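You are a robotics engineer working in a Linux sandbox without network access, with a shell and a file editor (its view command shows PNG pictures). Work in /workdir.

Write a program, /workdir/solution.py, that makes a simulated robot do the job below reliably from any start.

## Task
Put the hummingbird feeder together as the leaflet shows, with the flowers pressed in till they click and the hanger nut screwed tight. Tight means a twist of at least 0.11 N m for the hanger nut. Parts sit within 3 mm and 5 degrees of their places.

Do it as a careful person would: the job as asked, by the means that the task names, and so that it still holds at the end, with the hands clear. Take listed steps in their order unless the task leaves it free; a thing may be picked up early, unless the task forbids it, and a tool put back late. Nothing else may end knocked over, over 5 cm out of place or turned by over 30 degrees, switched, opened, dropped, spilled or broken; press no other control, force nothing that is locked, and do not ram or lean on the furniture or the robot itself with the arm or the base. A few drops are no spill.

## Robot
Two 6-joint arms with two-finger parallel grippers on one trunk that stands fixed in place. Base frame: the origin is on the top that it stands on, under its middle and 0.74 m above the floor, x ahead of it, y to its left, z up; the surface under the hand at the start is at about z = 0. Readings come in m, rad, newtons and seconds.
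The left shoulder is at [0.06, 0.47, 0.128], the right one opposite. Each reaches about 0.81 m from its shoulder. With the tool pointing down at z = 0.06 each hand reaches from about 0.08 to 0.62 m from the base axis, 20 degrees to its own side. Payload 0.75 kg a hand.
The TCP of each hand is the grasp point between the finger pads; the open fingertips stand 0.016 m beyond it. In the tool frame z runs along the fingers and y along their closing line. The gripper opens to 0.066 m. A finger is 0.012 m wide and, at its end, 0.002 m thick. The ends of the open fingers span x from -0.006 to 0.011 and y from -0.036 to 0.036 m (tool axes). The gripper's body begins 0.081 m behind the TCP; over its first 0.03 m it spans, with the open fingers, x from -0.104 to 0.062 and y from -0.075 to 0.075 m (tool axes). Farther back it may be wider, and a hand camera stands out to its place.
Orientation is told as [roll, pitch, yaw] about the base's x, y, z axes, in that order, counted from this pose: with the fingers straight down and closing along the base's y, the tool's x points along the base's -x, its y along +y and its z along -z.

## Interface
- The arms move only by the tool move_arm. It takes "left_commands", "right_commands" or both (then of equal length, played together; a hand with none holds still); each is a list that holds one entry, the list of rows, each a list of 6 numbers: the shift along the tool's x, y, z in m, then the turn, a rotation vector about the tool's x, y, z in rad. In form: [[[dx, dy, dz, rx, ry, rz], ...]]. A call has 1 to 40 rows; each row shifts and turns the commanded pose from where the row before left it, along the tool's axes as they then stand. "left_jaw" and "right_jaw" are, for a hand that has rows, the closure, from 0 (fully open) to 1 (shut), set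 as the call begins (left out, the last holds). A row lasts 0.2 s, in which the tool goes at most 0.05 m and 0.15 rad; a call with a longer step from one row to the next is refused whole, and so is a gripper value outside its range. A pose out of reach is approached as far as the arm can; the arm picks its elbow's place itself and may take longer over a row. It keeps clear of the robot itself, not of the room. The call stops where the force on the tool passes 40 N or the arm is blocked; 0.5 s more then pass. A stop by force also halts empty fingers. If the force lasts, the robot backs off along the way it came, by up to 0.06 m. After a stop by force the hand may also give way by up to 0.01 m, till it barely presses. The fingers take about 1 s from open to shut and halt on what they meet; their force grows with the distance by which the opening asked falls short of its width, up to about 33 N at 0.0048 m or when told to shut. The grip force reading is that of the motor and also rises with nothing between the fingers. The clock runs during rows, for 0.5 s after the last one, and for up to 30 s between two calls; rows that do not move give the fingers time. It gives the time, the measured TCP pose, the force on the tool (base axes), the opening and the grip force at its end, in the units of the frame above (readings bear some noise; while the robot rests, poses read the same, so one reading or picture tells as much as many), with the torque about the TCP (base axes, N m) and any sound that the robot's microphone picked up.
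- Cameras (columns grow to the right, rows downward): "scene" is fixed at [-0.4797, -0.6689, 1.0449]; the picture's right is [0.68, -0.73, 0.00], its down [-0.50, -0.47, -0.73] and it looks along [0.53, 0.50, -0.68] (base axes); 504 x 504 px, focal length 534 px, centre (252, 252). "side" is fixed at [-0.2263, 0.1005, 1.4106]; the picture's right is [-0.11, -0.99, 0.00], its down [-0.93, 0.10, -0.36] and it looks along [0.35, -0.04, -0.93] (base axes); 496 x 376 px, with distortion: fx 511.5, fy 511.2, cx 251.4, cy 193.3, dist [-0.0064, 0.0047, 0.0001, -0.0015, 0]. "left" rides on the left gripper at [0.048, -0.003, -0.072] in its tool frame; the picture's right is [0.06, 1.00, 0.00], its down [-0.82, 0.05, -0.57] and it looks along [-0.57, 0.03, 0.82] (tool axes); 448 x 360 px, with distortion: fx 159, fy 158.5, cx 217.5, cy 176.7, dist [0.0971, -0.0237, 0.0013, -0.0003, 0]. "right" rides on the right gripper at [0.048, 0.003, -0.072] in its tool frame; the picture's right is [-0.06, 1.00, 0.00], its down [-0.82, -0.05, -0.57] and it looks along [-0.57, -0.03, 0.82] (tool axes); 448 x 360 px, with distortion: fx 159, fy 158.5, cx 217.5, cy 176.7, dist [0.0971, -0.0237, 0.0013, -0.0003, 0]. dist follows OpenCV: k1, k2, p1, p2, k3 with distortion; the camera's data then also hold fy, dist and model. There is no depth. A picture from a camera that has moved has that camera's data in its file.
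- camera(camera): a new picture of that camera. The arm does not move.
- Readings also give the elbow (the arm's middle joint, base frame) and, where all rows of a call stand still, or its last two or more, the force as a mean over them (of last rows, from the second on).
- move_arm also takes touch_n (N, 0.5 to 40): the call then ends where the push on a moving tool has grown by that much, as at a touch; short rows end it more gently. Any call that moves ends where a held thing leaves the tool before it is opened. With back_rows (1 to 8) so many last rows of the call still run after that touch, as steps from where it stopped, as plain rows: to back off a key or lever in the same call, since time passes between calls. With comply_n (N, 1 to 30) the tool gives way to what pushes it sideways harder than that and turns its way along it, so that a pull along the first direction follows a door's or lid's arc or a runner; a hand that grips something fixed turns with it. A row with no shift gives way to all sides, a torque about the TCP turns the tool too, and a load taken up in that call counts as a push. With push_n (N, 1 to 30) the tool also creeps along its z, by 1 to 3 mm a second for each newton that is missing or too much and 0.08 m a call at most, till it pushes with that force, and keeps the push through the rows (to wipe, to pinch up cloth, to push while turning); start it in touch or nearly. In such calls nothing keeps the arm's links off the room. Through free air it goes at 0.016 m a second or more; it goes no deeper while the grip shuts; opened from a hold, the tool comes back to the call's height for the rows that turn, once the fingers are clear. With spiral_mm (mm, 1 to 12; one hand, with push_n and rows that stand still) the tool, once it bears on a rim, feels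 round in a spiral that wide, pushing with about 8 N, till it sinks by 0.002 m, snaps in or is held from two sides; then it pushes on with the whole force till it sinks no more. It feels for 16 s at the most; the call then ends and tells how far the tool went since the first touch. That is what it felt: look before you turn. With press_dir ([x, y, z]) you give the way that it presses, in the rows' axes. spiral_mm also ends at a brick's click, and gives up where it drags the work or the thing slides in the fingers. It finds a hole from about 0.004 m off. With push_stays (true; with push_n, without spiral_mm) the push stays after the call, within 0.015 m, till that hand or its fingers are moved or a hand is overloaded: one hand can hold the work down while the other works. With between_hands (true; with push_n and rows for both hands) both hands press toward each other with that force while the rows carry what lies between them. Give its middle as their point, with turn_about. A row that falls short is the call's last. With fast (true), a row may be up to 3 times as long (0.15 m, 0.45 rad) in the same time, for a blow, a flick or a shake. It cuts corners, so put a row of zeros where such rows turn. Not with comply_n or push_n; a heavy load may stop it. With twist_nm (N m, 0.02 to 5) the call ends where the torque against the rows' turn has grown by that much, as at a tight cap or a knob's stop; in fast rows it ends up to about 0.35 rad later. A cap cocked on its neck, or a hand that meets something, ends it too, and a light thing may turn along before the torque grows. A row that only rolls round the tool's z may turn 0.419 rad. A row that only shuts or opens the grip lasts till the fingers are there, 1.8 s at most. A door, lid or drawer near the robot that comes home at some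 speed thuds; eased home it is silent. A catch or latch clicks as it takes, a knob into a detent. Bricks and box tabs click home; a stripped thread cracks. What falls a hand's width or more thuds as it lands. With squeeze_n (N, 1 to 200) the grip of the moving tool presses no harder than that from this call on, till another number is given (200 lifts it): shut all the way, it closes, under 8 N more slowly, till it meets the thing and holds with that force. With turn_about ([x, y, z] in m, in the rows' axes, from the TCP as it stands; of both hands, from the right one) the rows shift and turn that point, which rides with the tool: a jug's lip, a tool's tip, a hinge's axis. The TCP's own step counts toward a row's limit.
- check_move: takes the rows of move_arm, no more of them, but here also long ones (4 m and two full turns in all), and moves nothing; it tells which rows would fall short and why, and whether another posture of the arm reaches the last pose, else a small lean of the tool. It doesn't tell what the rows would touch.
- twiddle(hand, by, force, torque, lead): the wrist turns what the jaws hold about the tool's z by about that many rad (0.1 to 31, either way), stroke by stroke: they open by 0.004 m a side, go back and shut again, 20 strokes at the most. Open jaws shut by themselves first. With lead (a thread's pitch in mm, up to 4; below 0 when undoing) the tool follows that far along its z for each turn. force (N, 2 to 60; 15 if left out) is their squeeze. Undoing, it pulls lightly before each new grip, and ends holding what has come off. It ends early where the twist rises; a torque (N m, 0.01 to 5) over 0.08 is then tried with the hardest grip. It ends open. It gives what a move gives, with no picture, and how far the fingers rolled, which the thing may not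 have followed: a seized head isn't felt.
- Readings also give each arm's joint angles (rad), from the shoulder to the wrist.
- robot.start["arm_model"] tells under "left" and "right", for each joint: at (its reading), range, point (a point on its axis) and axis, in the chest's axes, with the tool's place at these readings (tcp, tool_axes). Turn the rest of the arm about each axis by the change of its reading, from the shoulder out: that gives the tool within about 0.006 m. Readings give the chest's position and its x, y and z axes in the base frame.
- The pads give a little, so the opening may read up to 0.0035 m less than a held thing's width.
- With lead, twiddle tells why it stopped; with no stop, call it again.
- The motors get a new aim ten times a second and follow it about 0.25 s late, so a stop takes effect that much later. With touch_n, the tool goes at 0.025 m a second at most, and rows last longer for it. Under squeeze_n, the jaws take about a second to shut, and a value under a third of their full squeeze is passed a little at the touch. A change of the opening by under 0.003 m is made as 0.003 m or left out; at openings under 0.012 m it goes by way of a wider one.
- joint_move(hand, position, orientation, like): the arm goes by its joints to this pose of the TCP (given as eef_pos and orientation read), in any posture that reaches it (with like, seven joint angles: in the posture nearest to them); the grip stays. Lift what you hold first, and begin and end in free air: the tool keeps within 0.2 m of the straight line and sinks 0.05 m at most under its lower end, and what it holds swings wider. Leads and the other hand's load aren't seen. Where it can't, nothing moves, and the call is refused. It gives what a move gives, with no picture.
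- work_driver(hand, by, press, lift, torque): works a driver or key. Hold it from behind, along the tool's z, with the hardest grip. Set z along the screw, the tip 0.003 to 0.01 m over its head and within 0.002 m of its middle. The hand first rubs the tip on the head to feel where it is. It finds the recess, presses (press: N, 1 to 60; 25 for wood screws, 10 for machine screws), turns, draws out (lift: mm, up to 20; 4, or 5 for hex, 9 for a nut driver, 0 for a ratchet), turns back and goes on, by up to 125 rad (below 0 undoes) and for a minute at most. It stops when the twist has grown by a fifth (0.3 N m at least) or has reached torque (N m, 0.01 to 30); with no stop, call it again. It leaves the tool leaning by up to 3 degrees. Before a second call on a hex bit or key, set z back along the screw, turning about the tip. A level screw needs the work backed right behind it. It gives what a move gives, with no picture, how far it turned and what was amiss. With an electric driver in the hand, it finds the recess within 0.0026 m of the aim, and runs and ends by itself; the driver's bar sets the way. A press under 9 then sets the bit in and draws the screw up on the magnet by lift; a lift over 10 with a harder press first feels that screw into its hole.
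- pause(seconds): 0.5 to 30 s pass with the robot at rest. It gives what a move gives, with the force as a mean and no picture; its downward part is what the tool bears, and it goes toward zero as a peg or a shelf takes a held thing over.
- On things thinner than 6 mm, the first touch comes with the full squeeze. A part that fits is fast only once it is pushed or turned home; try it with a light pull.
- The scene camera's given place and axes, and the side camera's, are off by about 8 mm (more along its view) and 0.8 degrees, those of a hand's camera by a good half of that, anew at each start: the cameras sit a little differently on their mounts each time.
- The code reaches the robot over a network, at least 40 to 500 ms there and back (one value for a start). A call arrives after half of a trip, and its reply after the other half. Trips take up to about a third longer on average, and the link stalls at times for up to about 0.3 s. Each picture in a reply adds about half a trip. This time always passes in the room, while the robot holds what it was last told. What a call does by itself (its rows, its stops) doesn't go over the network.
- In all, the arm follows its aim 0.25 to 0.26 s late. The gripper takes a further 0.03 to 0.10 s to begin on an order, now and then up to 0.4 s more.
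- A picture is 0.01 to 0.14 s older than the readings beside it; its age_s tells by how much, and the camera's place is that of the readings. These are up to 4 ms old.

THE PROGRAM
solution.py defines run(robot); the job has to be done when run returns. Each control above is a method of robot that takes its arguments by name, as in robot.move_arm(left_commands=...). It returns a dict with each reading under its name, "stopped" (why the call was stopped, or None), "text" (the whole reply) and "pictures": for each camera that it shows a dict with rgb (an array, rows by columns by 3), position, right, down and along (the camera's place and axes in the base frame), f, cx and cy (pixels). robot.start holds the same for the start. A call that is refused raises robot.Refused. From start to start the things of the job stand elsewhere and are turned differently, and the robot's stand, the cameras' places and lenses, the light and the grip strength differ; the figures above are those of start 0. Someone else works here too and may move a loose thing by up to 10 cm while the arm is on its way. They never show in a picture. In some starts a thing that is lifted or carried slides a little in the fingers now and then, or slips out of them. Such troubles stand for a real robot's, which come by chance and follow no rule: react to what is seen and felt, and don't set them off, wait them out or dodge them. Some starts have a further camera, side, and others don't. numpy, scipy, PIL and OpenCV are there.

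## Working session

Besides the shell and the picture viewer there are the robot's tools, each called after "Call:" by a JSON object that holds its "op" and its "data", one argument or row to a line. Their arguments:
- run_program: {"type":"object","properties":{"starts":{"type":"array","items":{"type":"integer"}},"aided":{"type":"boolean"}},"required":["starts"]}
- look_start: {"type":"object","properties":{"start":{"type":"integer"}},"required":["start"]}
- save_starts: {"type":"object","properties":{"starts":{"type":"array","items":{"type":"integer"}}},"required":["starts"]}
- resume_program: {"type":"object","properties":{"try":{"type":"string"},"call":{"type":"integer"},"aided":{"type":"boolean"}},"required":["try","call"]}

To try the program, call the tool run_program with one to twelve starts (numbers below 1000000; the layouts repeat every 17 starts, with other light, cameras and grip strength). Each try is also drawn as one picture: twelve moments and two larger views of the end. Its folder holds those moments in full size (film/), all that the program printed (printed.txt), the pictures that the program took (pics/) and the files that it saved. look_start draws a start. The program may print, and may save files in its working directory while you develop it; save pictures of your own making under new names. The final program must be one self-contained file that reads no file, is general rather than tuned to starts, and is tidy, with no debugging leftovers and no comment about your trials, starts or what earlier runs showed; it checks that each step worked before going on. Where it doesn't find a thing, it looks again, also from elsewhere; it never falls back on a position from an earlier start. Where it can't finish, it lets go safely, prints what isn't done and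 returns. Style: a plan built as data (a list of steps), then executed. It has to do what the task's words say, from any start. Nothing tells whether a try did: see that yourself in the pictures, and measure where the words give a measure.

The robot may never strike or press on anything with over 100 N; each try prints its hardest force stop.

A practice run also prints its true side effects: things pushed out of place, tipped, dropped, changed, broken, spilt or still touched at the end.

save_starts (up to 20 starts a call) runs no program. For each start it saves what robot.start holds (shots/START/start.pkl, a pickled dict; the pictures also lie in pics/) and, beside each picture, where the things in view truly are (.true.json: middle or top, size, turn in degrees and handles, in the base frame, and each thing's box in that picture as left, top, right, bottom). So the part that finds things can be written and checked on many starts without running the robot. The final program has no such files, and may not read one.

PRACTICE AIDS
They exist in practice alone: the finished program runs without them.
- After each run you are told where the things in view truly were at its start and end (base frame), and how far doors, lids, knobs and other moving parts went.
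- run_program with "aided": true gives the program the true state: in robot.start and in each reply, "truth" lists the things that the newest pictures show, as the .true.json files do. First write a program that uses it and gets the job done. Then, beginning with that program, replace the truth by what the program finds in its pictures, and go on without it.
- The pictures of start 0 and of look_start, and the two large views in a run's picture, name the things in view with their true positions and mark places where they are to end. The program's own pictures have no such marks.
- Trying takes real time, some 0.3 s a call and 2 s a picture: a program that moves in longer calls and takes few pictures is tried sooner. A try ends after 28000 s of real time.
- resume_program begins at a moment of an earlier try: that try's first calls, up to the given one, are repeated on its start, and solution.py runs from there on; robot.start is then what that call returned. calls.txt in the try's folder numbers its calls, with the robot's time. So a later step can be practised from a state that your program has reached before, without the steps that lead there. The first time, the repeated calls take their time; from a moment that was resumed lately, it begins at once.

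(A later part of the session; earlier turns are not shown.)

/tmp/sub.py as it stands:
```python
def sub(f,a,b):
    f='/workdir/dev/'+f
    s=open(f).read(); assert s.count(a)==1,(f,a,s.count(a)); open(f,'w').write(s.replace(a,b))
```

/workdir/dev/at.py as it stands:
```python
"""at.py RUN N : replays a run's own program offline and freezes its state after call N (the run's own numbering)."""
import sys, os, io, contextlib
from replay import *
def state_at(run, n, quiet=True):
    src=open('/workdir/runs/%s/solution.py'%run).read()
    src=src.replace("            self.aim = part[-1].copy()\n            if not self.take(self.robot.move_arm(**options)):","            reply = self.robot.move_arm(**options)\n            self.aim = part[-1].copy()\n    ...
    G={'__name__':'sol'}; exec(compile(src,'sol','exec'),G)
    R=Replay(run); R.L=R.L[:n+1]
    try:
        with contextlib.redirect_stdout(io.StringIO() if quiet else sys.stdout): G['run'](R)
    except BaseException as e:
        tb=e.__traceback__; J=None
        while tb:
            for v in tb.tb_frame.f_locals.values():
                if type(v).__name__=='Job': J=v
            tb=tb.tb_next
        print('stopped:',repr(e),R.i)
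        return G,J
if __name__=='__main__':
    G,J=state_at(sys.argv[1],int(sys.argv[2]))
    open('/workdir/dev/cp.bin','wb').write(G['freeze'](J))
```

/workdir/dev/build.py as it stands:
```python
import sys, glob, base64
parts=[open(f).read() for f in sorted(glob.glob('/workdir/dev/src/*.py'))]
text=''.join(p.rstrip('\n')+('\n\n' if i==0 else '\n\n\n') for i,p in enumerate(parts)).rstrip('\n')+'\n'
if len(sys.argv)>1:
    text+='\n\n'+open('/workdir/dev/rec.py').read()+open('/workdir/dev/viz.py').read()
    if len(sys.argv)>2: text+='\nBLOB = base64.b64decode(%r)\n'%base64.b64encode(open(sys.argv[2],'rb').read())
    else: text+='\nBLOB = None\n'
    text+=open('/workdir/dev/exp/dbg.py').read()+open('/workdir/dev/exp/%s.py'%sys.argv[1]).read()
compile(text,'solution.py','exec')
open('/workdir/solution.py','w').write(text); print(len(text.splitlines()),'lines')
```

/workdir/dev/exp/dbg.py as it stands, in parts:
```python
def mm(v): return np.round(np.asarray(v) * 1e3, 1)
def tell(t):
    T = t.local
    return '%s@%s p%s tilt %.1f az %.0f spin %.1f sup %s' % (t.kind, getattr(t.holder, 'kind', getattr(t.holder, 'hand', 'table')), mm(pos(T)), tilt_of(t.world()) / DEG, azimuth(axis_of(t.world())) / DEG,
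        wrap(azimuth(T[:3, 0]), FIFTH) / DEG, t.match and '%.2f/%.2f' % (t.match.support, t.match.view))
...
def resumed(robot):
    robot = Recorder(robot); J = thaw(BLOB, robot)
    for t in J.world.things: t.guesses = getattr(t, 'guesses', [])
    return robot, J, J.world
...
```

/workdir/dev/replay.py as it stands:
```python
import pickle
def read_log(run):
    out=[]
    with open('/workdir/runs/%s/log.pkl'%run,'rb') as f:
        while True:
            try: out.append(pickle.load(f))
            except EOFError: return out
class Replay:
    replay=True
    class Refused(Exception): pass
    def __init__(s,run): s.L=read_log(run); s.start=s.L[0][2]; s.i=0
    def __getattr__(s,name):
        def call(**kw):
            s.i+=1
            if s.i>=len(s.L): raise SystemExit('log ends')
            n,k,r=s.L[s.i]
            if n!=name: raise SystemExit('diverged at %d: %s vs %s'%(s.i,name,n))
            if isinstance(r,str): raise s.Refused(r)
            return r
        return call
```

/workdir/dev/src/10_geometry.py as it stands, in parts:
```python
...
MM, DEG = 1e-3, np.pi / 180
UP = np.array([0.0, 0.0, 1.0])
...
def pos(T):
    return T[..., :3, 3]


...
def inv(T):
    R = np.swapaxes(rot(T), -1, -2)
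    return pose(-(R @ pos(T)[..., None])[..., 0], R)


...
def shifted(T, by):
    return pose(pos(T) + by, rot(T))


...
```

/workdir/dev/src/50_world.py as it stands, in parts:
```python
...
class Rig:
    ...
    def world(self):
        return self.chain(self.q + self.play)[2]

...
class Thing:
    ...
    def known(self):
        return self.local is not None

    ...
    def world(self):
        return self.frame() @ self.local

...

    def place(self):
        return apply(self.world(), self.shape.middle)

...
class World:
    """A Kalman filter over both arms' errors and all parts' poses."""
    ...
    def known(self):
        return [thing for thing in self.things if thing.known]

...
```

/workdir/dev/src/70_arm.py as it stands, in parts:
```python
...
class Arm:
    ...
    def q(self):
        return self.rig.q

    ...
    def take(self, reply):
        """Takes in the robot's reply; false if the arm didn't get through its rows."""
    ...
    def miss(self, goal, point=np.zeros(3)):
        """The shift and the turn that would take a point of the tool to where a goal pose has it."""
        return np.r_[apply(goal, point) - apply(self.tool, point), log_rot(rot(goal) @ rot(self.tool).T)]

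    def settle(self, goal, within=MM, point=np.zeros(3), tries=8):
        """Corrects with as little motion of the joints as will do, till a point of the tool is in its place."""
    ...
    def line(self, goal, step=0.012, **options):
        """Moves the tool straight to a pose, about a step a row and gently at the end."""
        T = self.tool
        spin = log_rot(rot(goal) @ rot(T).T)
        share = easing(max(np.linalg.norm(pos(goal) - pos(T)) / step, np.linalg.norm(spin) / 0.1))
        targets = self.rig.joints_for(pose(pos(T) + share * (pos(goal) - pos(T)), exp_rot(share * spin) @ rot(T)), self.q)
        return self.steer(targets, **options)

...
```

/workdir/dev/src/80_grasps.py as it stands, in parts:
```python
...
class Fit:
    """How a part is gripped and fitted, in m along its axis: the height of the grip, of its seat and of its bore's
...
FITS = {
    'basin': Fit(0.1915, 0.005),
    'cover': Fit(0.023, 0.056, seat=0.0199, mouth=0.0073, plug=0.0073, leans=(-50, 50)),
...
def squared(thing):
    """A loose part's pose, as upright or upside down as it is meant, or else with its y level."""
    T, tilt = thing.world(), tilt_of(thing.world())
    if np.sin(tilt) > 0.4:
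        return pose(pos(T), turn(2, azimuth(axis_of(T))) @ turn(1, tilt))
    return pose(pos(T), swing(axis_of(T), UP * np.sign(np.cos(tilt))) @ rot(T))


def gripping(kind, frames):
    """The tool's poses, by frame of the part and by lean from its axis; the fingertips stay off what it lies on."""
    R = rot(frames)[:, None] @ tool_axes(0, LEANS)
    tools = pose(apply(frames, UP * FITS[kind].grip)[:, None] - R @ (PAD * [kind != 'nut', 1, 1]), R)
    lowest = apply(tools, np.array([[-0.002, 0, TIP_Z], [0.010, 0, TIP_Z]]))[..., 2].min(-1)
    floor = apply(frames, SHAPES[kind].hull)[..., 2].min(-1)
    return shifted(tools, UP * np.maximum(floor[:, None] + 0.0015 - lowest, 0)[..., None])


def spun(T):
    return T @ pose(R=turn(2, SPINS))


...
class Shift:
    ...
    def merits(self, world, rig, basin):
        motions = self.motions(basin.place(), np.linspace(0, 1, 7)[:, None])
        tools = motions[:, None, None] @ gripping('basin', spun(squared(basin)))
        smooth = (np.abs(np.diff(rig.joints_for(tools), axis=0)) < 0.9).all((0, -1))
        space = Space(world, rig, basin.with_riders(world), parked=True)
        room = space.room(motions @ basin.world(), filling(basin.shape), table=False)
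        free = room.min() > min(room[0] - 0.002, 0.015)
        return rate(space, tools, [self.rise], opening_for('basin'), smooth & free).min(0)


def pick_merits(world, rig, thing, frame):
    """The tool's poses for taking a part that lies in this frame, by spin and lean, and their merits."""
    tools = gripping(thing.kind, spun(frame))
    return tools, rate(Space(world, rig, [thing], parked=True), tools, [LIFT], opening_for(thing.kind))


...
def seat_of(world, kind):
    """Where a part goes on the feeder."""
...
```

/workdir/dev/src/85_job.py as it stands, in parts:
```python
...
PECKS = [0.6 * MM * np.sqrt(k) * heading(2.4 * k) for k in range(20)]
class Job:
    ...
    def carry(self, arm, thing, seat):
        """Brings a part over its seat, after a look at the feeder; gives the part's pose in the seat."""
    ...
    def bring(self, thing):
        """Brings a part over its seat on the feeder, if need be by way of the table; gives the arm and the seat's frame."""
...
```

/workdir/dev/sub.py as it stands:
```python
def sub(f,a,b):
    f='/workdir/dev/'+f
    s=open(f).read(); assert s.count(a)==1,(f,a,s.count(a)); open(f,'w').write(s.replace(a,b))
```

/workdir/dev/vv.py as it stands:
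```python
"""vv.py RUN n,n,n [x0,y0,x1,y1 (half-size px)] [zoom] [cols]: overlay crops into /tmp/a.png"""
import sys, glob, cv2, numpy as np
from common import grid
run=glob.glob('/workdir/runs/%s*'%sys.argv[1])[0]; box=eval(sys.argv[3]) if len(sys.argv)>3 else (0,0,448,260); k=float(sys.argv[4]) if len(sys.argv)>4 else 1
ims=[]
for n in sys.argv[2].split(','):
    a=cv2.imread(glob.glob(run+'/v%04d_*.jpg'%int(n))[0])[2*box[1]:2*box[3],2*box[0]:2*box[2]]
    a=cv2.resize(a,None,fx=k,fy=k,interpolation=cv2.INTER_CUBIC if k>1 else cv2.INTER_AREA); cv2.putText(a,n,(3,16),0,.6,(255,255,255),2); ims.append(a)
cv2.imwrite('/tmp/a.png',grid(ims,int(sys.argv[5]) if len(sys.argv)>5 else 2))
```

```bash
cd /workdir/dev; python3 vv.py 021 3,14 120,40,330,200 2; python3 - <<'E'
from replay import *
for i,(n,k,r) in enumerate(read_log('021_start0')):
    if n=='move_arm': print(i,k.get('right_jaw'),len(k['right_commands'][0]),r['right_grip_width'],r['right_grip_force'],r['right_eef_pos'],r['right_force'])
E
```

```text
1 0.5909090909090909 4 0.0269 0.0 [0.3703, -0.0291, 0.2161] [0.3, 1.1, -2.5]
2 None 1 0.0269 0.0 [0.3701, -0.029, 0.217] [0.1, 2.0, -2.1]
4 None 5 0.0269 0.1 [0.3699, -0.0086, 0.1952] [-4.2, -5.1, -2.1]
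5 None 1 0.0269 0.1 [0.3684, -0.0093, 0.1947] [0.4, 0.4, 2.0]
6 None 5 0.0269 0.0 [0.3694, 0.0016, 0.181] [-3.5, -5.2, -1.0]
7 None 1 0.0269 0.1 [0.3684, 0.0021, 0.1802] [4.9, 4.7, 1.0]
8 None 1 0.0269 0.1 [0.3675, 0.0018, 0.1803] [3.3, 4.0, 0.0]
9 None 1 0.0269 0.2 [0.3687, 0.0007, 0.18] [3.8, 4.0, -0.4]
10 1.0 4 0.0137 33.2 [0.369, -0.0002, 0.1794] [3.4, 4.7, 0.2]
11 0.7424242424242424 2 0.0168 0.0 [0.369, -0.0003, 0.1795] [2.3, 3.3, -1.6]
12 None 6 0.0168 0.1 [0.37, -0.0308, 0.2115] [3.8, 3.5, 0.4]
13 None 1 0.0168 0.2 [0.3699, -0.0309, 0.2116] [5.1, 5.6, 0.8]
```

View /tmp/a.png

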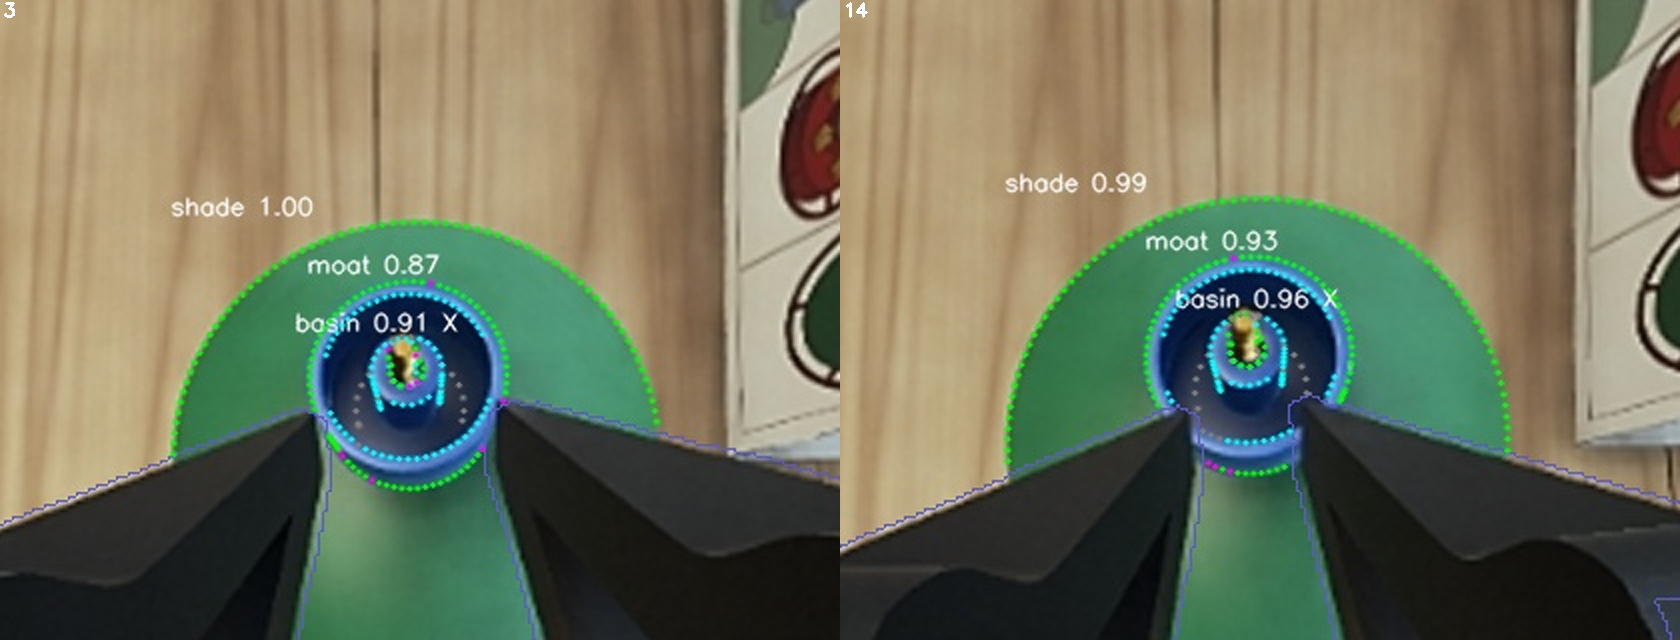

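```bash
cd /workdir/dev; python3 - <<'E'
from sub import sub
sub('src/80_grasps.py','''Fit(0.1915, 0.005)''','''Fit(0.187, 0.005)''')
sub('src/80_grasps.py','''def gripping(kind, frames):
    """The tool's poses, by frame of the part and by lean from its axis; the fingertips stay off what it lies on."""
''','''def gripping(kind, frames, covered=0.0):
    """The tool's poses, by frame of the part and by lean from its axis; the fingertips stay off what it lies on,
    and above the height up to which it is covered."""
''')
sub('src/80_grasps.py','''[..., 2].min(-1)
    return shifted(tools''','''[..., 2].min(-1) + covered
    return shifted(tools''')
sub('src/80_grasps.py','''gripping('basin', spun(squared(basin)))''','''gripping('basin', spun(squared(basin)), basin.covered(world))''')
sub('src/80_grasps.py','''    tools = gripping(thing.kind, spun(frame))''','''    tools = gripping(thing.kind, spun(frame), thing.covered(world))''')
sub('src/50_world.py','''    def place(self):
''','''    def covered(self, world):
        """The height up to which other parts are stacked on this one."""
        return max((pos(t.local)[2] + t.shape.height + 0.003 for t in world.known() if t.holder is self), default=0.0)

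    def place(self):
''')
E
python3 build.py e7 ../runs/019_start0/cp_moat.bin
```

```text
2071 lines
```

Call:
{"op": "resume_program", "data": {
  "try": "019_start0",
  "call": 481,
  "aided": true
}}

```text
start 0: the program ran to its end; ended at 844 s after 89 calls; force stops 0; side effects: feeder hanger is still touched; picture: runs/022_start0/film.png
truly, at the start (base frame, m): feeder basin middle [0.361, 0.019, 0.097], turned -89.0 degrees; feeder cover middle [0.384, 0.259, 0.014], turned -126.0 degrees; nectar tube middle [0.229, 0.282, 0.043], turned -33.0 degrees; tube stopper middle [0.214, 0.419, 0.009], turned 100.0 degrees; rain shade middle [0.513, -0.276, 0.021], turned 132.0 degrees; ant moat middle [0.167, -0.239, 0.011], turned 109.0 degrees; feeding flower middle [0.18, -0.147, 0.013], turned 135.0 degrees; feeding flower middle [0.17, -0.326, 0.013], turned -78.0 degrees; feeding flower middle [0.365, -0.368, 0.013], turned -115.0 degrees; feeding flower middle [0.504, -0.061, 0.013], turned -59.0 degrees; feeding flower middle [0.322, -0.294, 0.013], turned -163.0 degrees; hanger nut middle [0.278, -0.418, 0.014], turned -64.0 degrees; flower rack middle [0.26, -0.185, 0.011], turned -90.0 degrees; leaflet middle [0.628, 0.24, 0.133], turned -93.0 degrees
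truly, at the end (base frame, m): feeder basin middle [0.339, 0.093, 0.097], turned 56.0 degrees; feeder cover middle [0.339, 0.091, 0.033], turned -5.0 degrees; nectar tube middle [0.339, 0.091, 0.074], turned -9.0 degrees; rain shade middle [0.339, 0.091, 0.14], turned 80.0 degrees; ant moat middle [0.339, 0.091, 0.171], turned -80.0 degrees; feeding flower middle [0.294, 0.11, 0.033], turned 49.0 degrees; feeding flower middle [0.314, 0.054, 0.038], turned 146.0 degrees; feeding flower middle [0.364, 0.05, 0.033], turned -9.0 degrees; hanger nut middle [0.337, 0.09, 0.226], turned 85.0 degrees; leaflet middle [0.628, 0.24, 0.133], turned -93.0 degrees; flower rack middle [0.26, -0.185, 0.011], turned -90.0 degrees
   TRUTH [('feeder ba', [372.0, 9.0, 97.0], [0.0, 0.195], 0, 58.0), ('ant moat', [372.0, 9.0, 171.0], [0.16, 0.182], 0, -78.0), ('hanger nu', [278.0, -418.0, 14.0], [0.0, 0.028], 90, -64.0)]
#3 look right w26.9 sh0.95 mo0.90 MISS ['flower'] 
APPROACH basin@table p[371.6  12.6  -0.1] tilt 0.0 az 133 spin 20.1 sup None right pitch 42 final Shift(by=array([-0.035 ,  0.0606,  0.    ]), spin=0) q [0.8  0.31 1.31 0.5  1.09 2.14]
#12 look right w4.3 sh0.90 mo0.97 MISS ['flower'] basin@right p[-123.6    0.2  156.1] tilt 0.4 az 1 spin -4.5 sup None
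#21 look right w17.5 sh0.94 mo0.84 MISS ['flower'] 
#24 look right w26.4 sh1.00 mo0.89 MISS ['flower'] 
APPROACH basin@table p[337.3  71.4  -0. ] tilt 0.0 az -139 spin 19.5 sup None right pitch 42 final Shift(by=array([0.   , 0.025, 0.   ]), spin=0) q [0.94 0.38 1.21 0.42 1.04 2.31]
#36 look right w4.6 sh1.00 mo0.96 MISS ['flower'] basin@right p[-124.7    0.1  157.1] tilt 0.8 az 82 spin -5.6 sup None
#45 look right w17.5 sh0.95 mo0.88 MISS ['flower'] 
#49 look right w49.4 nu0.88 MISS ['flower'] 
APPROACH nut@table p[ 270.3 -399.8   14.3] tilt 90.5 az -53 spin -34.2 sup 0.88/1.00 right pitch 43 final False q [-0.2   0.18  2.15  0.36  1.45  0.49]
#56 look right w26.9 nu0.95 MISS ['flower'] nut@right p[ 7.9  0.  18.9] tilt 90.6 az -53 spin -12.4 sup 0.95/0.49
#60 look right w26.6 nu1.00 MISS ['flower'] nut@right p[ 7.5 -0.  19.8] tilt 0.5 az 131 spin -12.8 sup 1.00/0.41
#69 look right w39.6 nu0.79 MISS ['flower'] 
#74 look left w49.9 ba0.86 nu0.92 MISS ['flower'] 
APPROACH nut@table p[121.2 117.4   0.1] tilt 0.3 az 27 spin 16.9 sup 0.92/1.00 left pitch -0 final True q [-1.43  0.14  1.96  0.07  1.02  0.03]
#81 look left w26.9 nu1.00 MISS ['flower'] nut@left p[-0.3  0.5 17.7] tilt 0.4 az 120 spin 10.8 sup 1.00/0.37
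#85 look left w26.9 sh1.00 mo0.93 nu0.75 MISS ['flower'] nut@left p[-6.   1.8 19.6] tilt 12.3 az -159 spin 6.1 sup 0.75/0.38
#89 look left w26.9 sh0.92 mo0.96 MISS ['flower'] nut@left p[-5.9  1.8 19.6] tilt 0.1 az -70 spin 6.1 sup None
   TRUTH [('feeder ba', [339.0, 93.0, 97.0], [0.0, 0.195], 0, 56.0), ('ant moat', [339.0, 91.0, 171.0], [0.16, 0.182], 0, -80.0), ('hanger nu', [337.0, 90.0, 226.0], [0.205, 0.248], 12, 85.0)]
CHECKPOINT over call 89 t 844.0
```

```bash
cd /workdir/dev; python3 vv.py 022 56,69,74,81,85,89 130,70,320,230 1.5 3; python3 - <<'E'
from replay import *
L=read_log('022_start0')
for i in range(74,90):
    n,k,r=L[i]
    print(i,[(o['centre'],o['tilt'],o['size']) for o in r['truth'] if 'nut' in o['name']], r.get('left_orientation'))
E
```

```text
74 [([0.122, 0.114, 0.019], 0, [0.028, 0.028, 0.037])] None
75 [([0.122, 0.114, 0.019], 0, [0.028, 0.028, 0.037])] [0.057, -0.012, -1.475]
76 [([0.122, 0.114, 0.019], 0, [0.028, 0.028, 0.037])] [0.058, -0.003, -1.468]
77 [([0.122, 0.114, 0.019], 0, [0.028, 0.028, 0.037])] [0.056, -0.007, -1.468]
78 [([0.122, 0.115, 0.019], 0, [0.028, 0.028, 0.037])] [0.054, -0.009, -1.462]
79 [([0.123, 0.112, 0.063], 0, [0.028, 0.028, 0.037])] [0.061, -0.011, -1.454]
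80 [([0.123, 0.111, 0.063], 0, [0.028, 0.028, 0.037])] [0.061, -0.011, -1.454]
81 [([0.123, 0.111, 0.063], 0, [0.028, 0.028, 0.037])] None
82 [([0.272, 0.07, 0.254], 0, [0.028, 0.028, 0.037])] [0.059, -0.033, -0.688]
83 [([0.366, 0.105, 0.233], 0, [0.028, 0.028, 0.037])] [0.051, -0.049, -0.215]
84 [([0.366, 0.105, 0.233], 0, [0.028, 0.028, 0.037])] [0.049, -0.049, -0.215]
85 [([0.366, 0.105, 0.233], 0, [0.028, 0.028, 0.037])] None
86 [([0.336, 0.09, 0.263], 12, [0.028, 0.028, 0.037])] [-0.135, 0.115, 0.936]
87 [([0.337, 0.09, 0.226], 12, [0.028, 0.028, 0.037])] [-0.143, 0.113, 0.949]
88 [([0.337, 0.09, 0.226], 12, [0.028, 0.028, 0.037])] [-0.143, 0.113, 0.949]
89 [([0.337, 0.09, 0.226], 12, [0.028, 0.028, 0.037])] None
```

View /tmp/a.png

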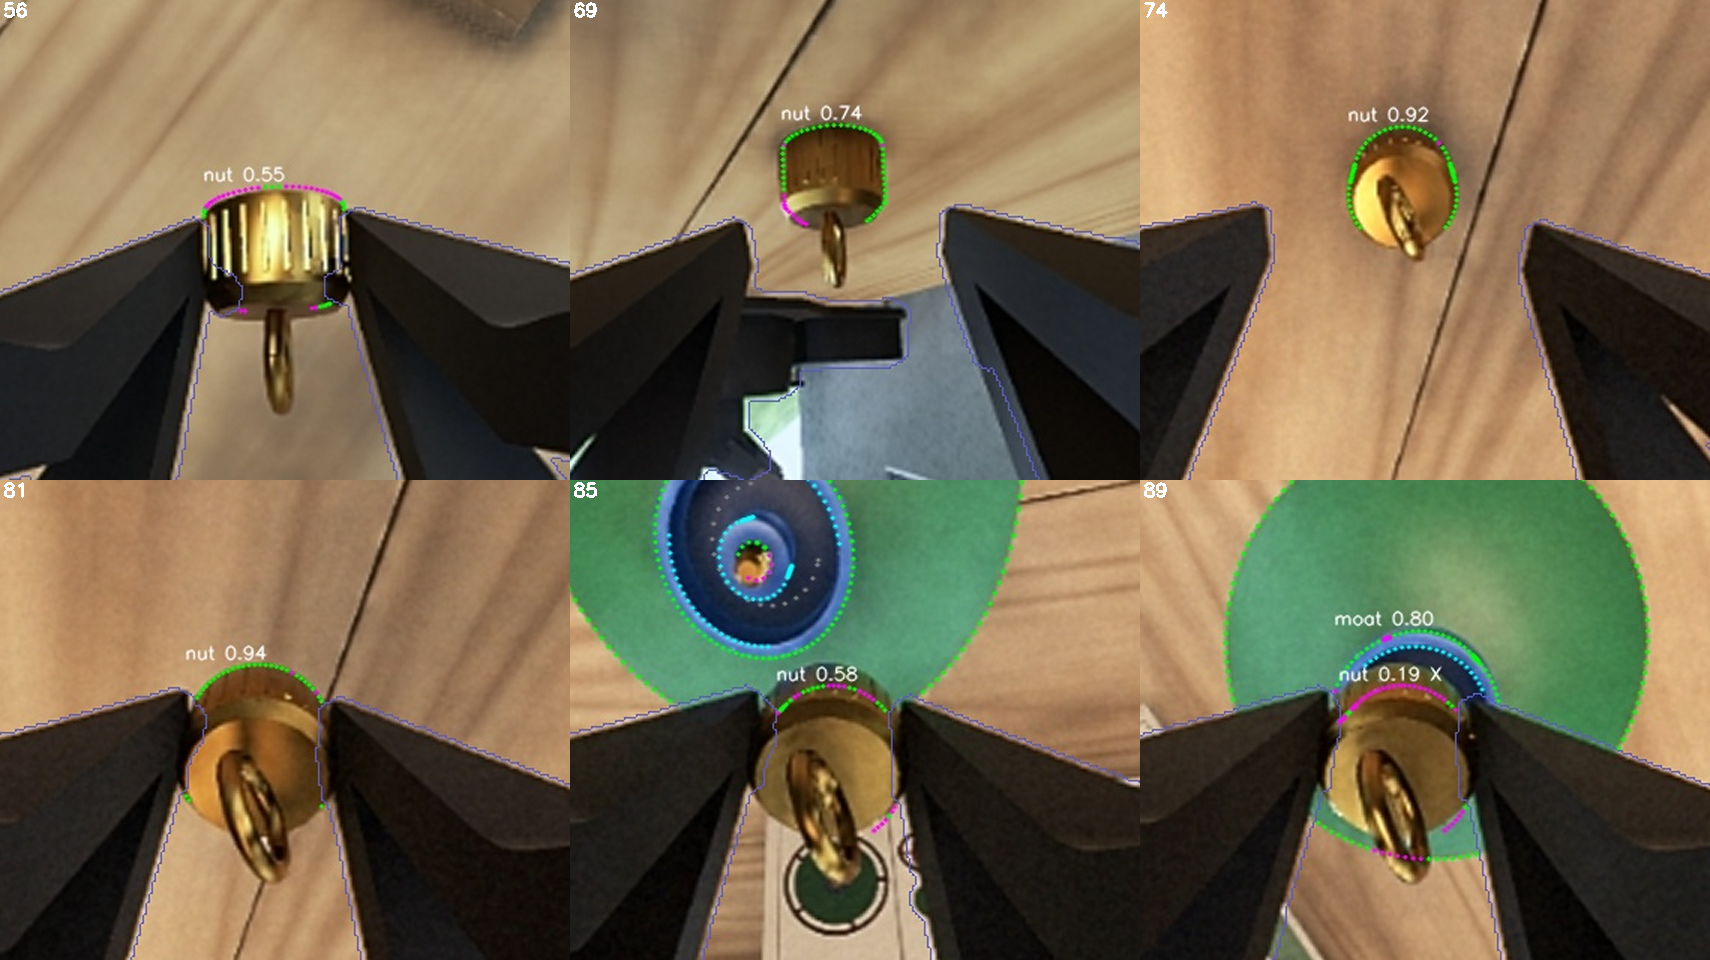

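```bash
cd /workdir/dev; python3 at.py 022_start0 81; cp cp.bin ../runs/022_start0/cp_81.bin
cat > exp/e8.py <<'E'
def trn(robot, tag=''):
    t = robot.last.get('truth') or robot.truth
    print('  ', robot.n, tag, [(o['name'][:6], mm(o['centre']).tolist(), o['foot_top_z'][0], o['tilt'], o.get('yaw')) for o in t or [] if any(n in o['name'] for n in ('nut', 'basin'))])
_follow = World.follow
World.follow = lambda s, rig, pic, t: None if t.kind == 'nut' and isinstance(t.holder, Rig) else _follow(s, rig, pic, t)
def run(robot):
    robot, J, W = resumed(robot)
    nut = W['nut']; arm = J.arms['left']
    frame = J.carry(arm, nut, seat_of(W, 'nut')); trn(robot, 'over'); print(arm.q.round(2), tell(nut))
    T = frame @ inv(nut.local); point = pos(nut.local)
    level = shifted(T, UP * 0.002)
    for peck in PECKS[:5]:
        arm.line(shifted(level, peck + UP * 0.0025), 0.006)
        arm.settle(shifted(level, peck + UP * 0.0025), 0.7 * MM, point, tries=3); trn(robot, 'above')
        arm.line(shifted(level, peck - UP * 0.008), 0.003, free=False); trn(robot, 'down %s' % mm(arm.miss(level, point)[:3]))
    for k in range(3):
        r = robot.twiddle(hand='left', by=12, force=15, torque=0.16, lead=1.5); arm.take(r); trn(robot, 'tw %s q5 %.2f' % (mm(pos(arm.tool)), arm.q[5]))
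E
python3 build.py e8 ../runs/022_start0/cp_81.bin
```

```text
stopped: SystemExit('log ends') 82
2080 lines
```

Call:
{"op": "resume_program", "data": {
  "try": "022_start0",
  "call": 562,
  "aided": true
}}

```text
start 0: the program crashed; ended at 833 s after 0 calls; force stops 0; side effects: none; picture: runs/023_start0/film.png
truly, at the start (base frame, m): feeder basin middle [0.361, 0.019, 0.097], turned -89.0 degrees; feeder cover middle [0.384, 0.259, 0.014], turned -126.0 degrees; nectar tube middle [0.229, 0.282, 0.043], turned -33.0 degrees; tube stopper middle [0.214, 0.419, 0.009], turned 100.0 degrees; rain shade middle [0.513, -0.276, 0.021], turned 132.0 degrees; ant moat middle [0.167, -0.239, 0.011], turned 109.0 degrees; feeding flower middle [0.18, -0.147, 0.013], turned 135.0 degrees; feeding flower middle [0.17, -0.326, 0.013], turned -78.0 degrees; feeding flower middle [0.365, -0.368, 0.013], turned -115.0 degrees; feeding flower middle [0.504, -0.061, 0.013], turned -59.0 degrees; feeding flower middle [0.322, -0.294, 0.013], turned -163.0 degrees; hanger nut middle [0.278, -0.418, 0.014], turned -64.0 degrees; flower rack middle [0.26, -0.185, 0.011], turned -90.0 degrees; leaflet middle [0.628, 0.24, 0.133], turned -93.0 degrees
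truly, at the end (base frame, m): feeder basin middle [0.339, 0.089, 0.097], turned 53.0 degrees; feeder cover middle [0.338, 0.087, 0.033], turned -8.0 degrees; nectar tube middle [0.339, 0.087, 0.074], turned -13.0 degrees; rain shade middle [0.339, 0.088, 0.14], turned 76.0 degrees; ant moat middle [0.339, 0.087, 0.171], turned -83.0 degrees; feeding flower middle [0.295, 0.109, 0.033], turned 45.0 degrees; feeding flower middle [0.311, 0.052, 0.038], turned 142.0 degrees; feeding flower middle [0.361, 0.045, 0.033], turned -13.0 degrees; hanger nut middle [0.276, -0.416, 0.014], turned -142.0 degrees; flower rack middle [0.26, -0.185, 0.011], turned -90.0 degrees
Traceback (most recent call last):
  File "solution.py", line 2072, in run
    frame = J.carry(arm, nut, seat_of(W, 'nut')); trn(robot, 'over'); print(arm.q.round(2), tell(nut))
  File "solution.py", line 1843, in carry
    self.sight(arm, thing, above, world['basin'])
    ~~~~~~~~~~^^^^^^^^^^^^^^^^^^^^^^^^^^^^^^^^^^^
  File "solution.py", line 1820, in sight
    hidden = 1 - np.uint8(arm.picture.blocked)
                          ^^^^^^^^^^^^^^^^^^^
AttributeError: 'NoneType' object has no attribute 'blocked'
```

```bash
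cd /workdir/dev; python3 - <<'E'
from sub import sub
sub('exp/e8.py','''None if t.kind == 'nut' and isinstance(t.holder, Rig) else''','''None if t.kind == 'nut' and isinstance(t.holder, Rig) and pos(rig.world())[2] > 0.1 else''')
sub('exp/e8.py','''nut = W['nut']; arm = J.arms['left']
    frame = J.carry(arm, nut, seat_of(W, 'nut'));''','''nut = W['nut']
    arm, frame = J.bring(nut);''')
sub('exp/e8.py',"hand='left'","hand=arm.hand")
E
python3 build.py e8 ../runs/019_start0/cp_moat.bin
```

```text
2080 lines
```

Call:
{"op": "resume_program", "data": {
  "try": "019_start0",
  "call": 481,
  "aided": true
}}

```text
start 0: the program ran to its end; ended at 979 s after 113 calls; force stops 0; side effects: none; picture: runs/024_start0/film.png
truly, at the start (base frame, m): feeder basin middle [0.361, 0.019, 0.097], turned -89.0 degrees; feeder cover middle [0.384, 0.259, 0.014], turned -126.0 degrees; nectar tube middle [0.229, 0.282, 0.043], turned -33.0 degrees; tube stopper middle [0.214, 0.419, 0.009], turned 100.0 degrees; rain shade middle [0.513, -0.276, 0.021], turned 132.0 degrees; ant moat middle [0.167, -0.239, 0.011], turned 109.0 degrees; feeding flower middle [0.18, -0.147, 0.013], turned 135.0 degrees; feeding flower middle [0.17, -0.326, 0.013], turned -78.0 degrees; feeding flower middle [0.365, -0.368, 0.013], turned -115.0 degrees; feeding flower middle [0.504, -0.061, 0.013], turned -59.0 degrees; feeding flower middle [0.322, -0.294, 0.013], turned -163.0 degrees; hanger nut middle [0.278, -0.418, 0.014], turned -64.0 degrees; flower rack middle [0.26, -0.185, 0.011], turned -90.0 degrees; leaflet middle [0.628, 0.24, 0.133], turned -93.0 degrees
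truly, at the end (base frame, m): feeder basin middle [0.327, 0.088, 0.097], turned 50.0 degrees; feeder cover middle [0.326, 0.086, 0.033], turned -11.0 degrees; nectar tube middle [0.327, 0.086, 0.074], turned -15.0 degrees; rain shade middle [0.326, 0.087, 0.14], turned 74.0 degrees; ant moat middle [0.326, 0.087, 0.171], turned -122.0 degrees; feeding flower middle [0.284, 0.109, 0.033], turned 43.0 degrees; feeding flower middle [0.297, 0.052, 0.038], turned 140.0 degrees; feeding flower middle [0.347, 0.043, 0.033], turned -15.0 degrees; hanger nut middle [0.326, 0.087, 0.206], turned 42.0 degrees; flower rack middle [0.26, -0.185, 0.011], turned -90.0 degrees; leaflet middle [0.628, 0.24, 0.133], turned -93.0 degrees
ower'] nut@left p[-0.1  0.4 18.7] tilt 0.8 az -35 spin 23.0 sup 0.97/0.38
#87 look left w26.9 sh1.00 mo0.97 MISS ['flower', 'flower', 'flower'] nut@left p[-0.1  0.4 18.7] tilt 0.3 az 139 spin 23.0 sup None
#90 look left w26.9 sh0.99 mo0.93 MISS ['flower', 'flower', 'flower'] nut@left p[-0.1  0.4 18.7] tilt 0.8 az -38 spin 23.0 sup None
   90 over [('feeder', [337.0, 90.0, 97.0], 0.0, 0, 56.0), ('hanger', [337.0, 87.0, 218.0], 0.2, 0, -53.0)]
[-0.97  0.42  1.01  0.07  1.7  -0.95] nut@left p[-0.1  0.4 18.7] tilt 0.8 az -38 spin 23.0 sup None
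   94 above [('feeder', [337.0, 90.0, 97.0], 0.0, 0, 56.0), ('hanger', [335.0, 90.0, 216.0], 0.197, 1, -53.0)]
   95 down [ 0.4 -1.9  5.3] [('feeder', [336.0, 91.0, 98.0], 0.0, 0, 57.0), ('hanger', [336.0, 90.0, 207.0], 0.188, 0, -53.0)]
   99 above [('feeder', [335.0, 91.0, 97.0], 0.0, 0, 57.0), ('hanger', [336.0, 90.0, 214.0], 0.195, 0, -53.0)]
   100 down [ 2.1 -0.2  5.8] [('feeder', [335.0, 90.0, 97.0], 0.0, 0, 57.0), ('hanger', [334.0, 89.0, 207.0], 0.188, 0, -52.0)]
   104 above [('feeder', [334.0, 90.0, 97.0], 0.0, 0, 57.0), ('hanger', [337.0, 87.0, 216.0], 0.197, 0, -52.0)]
   105 down [-0.8  0.2 -1.3] [('feeder', [334.0, 90.0, 97.0], 0.0, 0, 57.0), ('hanger', [337.0, 89.0, 214.0], 0.194, 1, -52.0)]
   107 above [('feeder', [334.0, 90.0, 97.0], 0.0, 0, 57.0), ('hanger', [337.0, 89.0, 215.0], 0.197, 0, -52.0)]
   108 down [-0.8  0.3 -1.1] [('feeder', [334.0, 90.0, 97.0], 0.0, 0, 57.0), ('hanger', [337.0, 89.0, 213.0], 0.194, 1, -52.0)]
   109 above [('feeder', [334.0, 90.0, 97.0], 0.0, 0, 57.0), ('hanger', [335.0, 89.0, 215.0], 0.196, 0, -52.0)]
   110 down [ 2.9 -0.1  5.7] [('feeder', [334.0, 90.0, 97.0], 0.0, 0, 57.0), ('hanger', [333.0, 89.0, 207.0], 0.188, 0, -52.0)]
   #111 t=911.0 twiddle the grip shut on nothing ['fingers rolled: 3.665', 'strokes: 2', 'stopped: the grip shut on nothing']
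   111 tw [335.5  94.  196.9] q5 1.79 [('feeder', [335.0, 87.0, 99.0], -0.001, 1, 58.0), ('hanger', [336.0, 85.0, 207.0], 0.188, 1, 105.0)]
   #112 t=913.0 twiddle the jaws are shut, and hold nothing ['fingers rolled: 0.0', 'strokes: 0', 'stopped: the jaws are shut, and hold nothing']
   112 tw [334.9  95.1 197.4] q5 1.79 [('feeder', [335.0, 85.0, 99.0], -0.001, 1, 60.0), ('hanger', [334.0, 86.0, 207.0], 0.188, 1, 108.0)]
   #113 t=979.2 twiddle None ['fingers rolled: 1.117', 'strokes: 4']
   113 tw [330.5  92.3 191.4] q5 3.06 [('feeder', [327.0, 88.0, 97.0], 0.0, 0, 50.0), ('hanger', [326.0, 87.0, 206.0], 0.187, 0, 42.0)]
```

```bash
cd /workdir/dev; ls ../runs | tail -3; python3 - <<'E'
from replay import *
L=read_log('024_start0')
for i in range(109,len(L)):
    n,k,r=L[i]
    print(i,n,{a:r[a] for a in ('left_grip_width','left_grip_force','left_eef_pos','left_orientation','left_force','left_ft_torque','left_joint angles')})
print(L[111][2]['text'])
E
ls ../runs/024_start0/film
```

```text
022_start0
023_start0
024_start0
109 move_arm {'left_grip_width': 0.0269, 'left_grip_force': 33.0, 'left_eef_pos': [0.3374, 0.0854, 0.2139], 'left_orientation': [0.028, -0.072, -0.018], 'left_force': [-3.4, 6.9, -3.5], 'left_ft_torque': [-0.05, -0.04, -0.07], 'left_joint angles': [0.977, 0.403, 0.0, 1.061, -0.073, 1.662, 0.953]}
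110 move_arm {'left_grip_width': 0.0269, 'left_grip_force': 33.4, 'left_eef_pos': [0.3356, 0.0858, 0.2058], 'left_orientation': [0.023, -0.07, -0.017], 'left_force': [3.2, -5.5, 4.7], 'left_ft_torque': [0.34, 0.05, -0.04], 'left_joint angles': [0.977, 0.389, 0.0, 1.108, -0.07, 1.623, 0.955]}
111 twiddle {'left_grip_width': 0.0336, 'left_grip_force': 12.5, 'left_eef_pos': [0.3389, 0.0865, 0.1949], 'left_orientation': [0.0, 0.073, -2.759], 'left_force': [0.9, -0.4, 0.6], 'left_ft_torque': [0.02, 0.06, -0.03], 'left_joint angles': [0.972, 0.398, 0.0, 1.133, -0.073, 1.595, -1.791]}
112 twiddle {'left_grip_width': 0.0326, 'left_grip_force': 13.1, 'left_eef_pos': [0.3383, 0.0876, 0.1953], 'left_orientation': [-0.005, 0.071, -2.76], 'left_force': [-3.8, 4.6, -2.9], 'left_ft_torque': [0.05, 0.02, -0.06], 'left_joint angles': [0.972, 0.398, 0.0, 1.131, -0.073, 1.604, -1.791]}
113 twiddle {'left_grip_width': 0.066, 'left_grip_force': 0.1, 'left_eef_pos': [0.3339, 0.0848, 0.1894], 'left_orientation': [-0.075, -0.004, 2.244], 'left_force': [3.8, -6.6, 1.9], 'left_ft_torque': [0.01, 0.08, 0.05], 'left_joint angles': [0.984, 0.412, 0.0, 1.127, -0.073, 1.611, -3.058]}
time: 911.0
left_eef_pos: [0.3389, 0.0865, 0.1949]
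left_orientation: [0.0, 0.073, -2.759]
left_force: [0.9, -0.4, 0.6]
left_mean force: [2.52, -4.18, 0.92]
left_ft_torque: [0.02, 0.06, -0.03]
left_grip_width: 0.0336
left_grip_force: 12.5
left_joint angles: [0.972, 0.398, 0.0, 1.133, -0.073, 1.595, -1.791]
left_elbow: [0.156, 0.3289, 0.382]
right_eef_pos: [0.2582, -0.5245, 0.337]
right_orientation: [0.005, -0.504, -0.267]
right_force: [-0.4, -0.1, 0.0]
right_mean force: [0.26, 0.06, 0.09]
right_ft_torque: [0.01, 0.02, -0.01]
right_grip_width: 0.0398
right_grip_force: 0.0
right_joint angles: [-0.281, -0.759, 0.0, 1.899, 0.012, 1.499, -0.014]
right_elbow: [-0.0968, -0.425, 0.3871]
chest position: [-0.0001, 0.0002, 0.1279]
chest axes: [[1.0, 0.0, 0.0], [0.0, 1.0, 0.0], [0.0, 0.0, 1.0]]
fingers rolled: 3.665
strokes: 2
stopped: the grip shut on nothing
00_716s.png
01_754s.png
02_754s.png
03_798s.png
04_798s.png
05_842s.png
06_842s.png
07_911s.png
08_911s.png
09_979s.png
10_979s.png
11_979s.png
```

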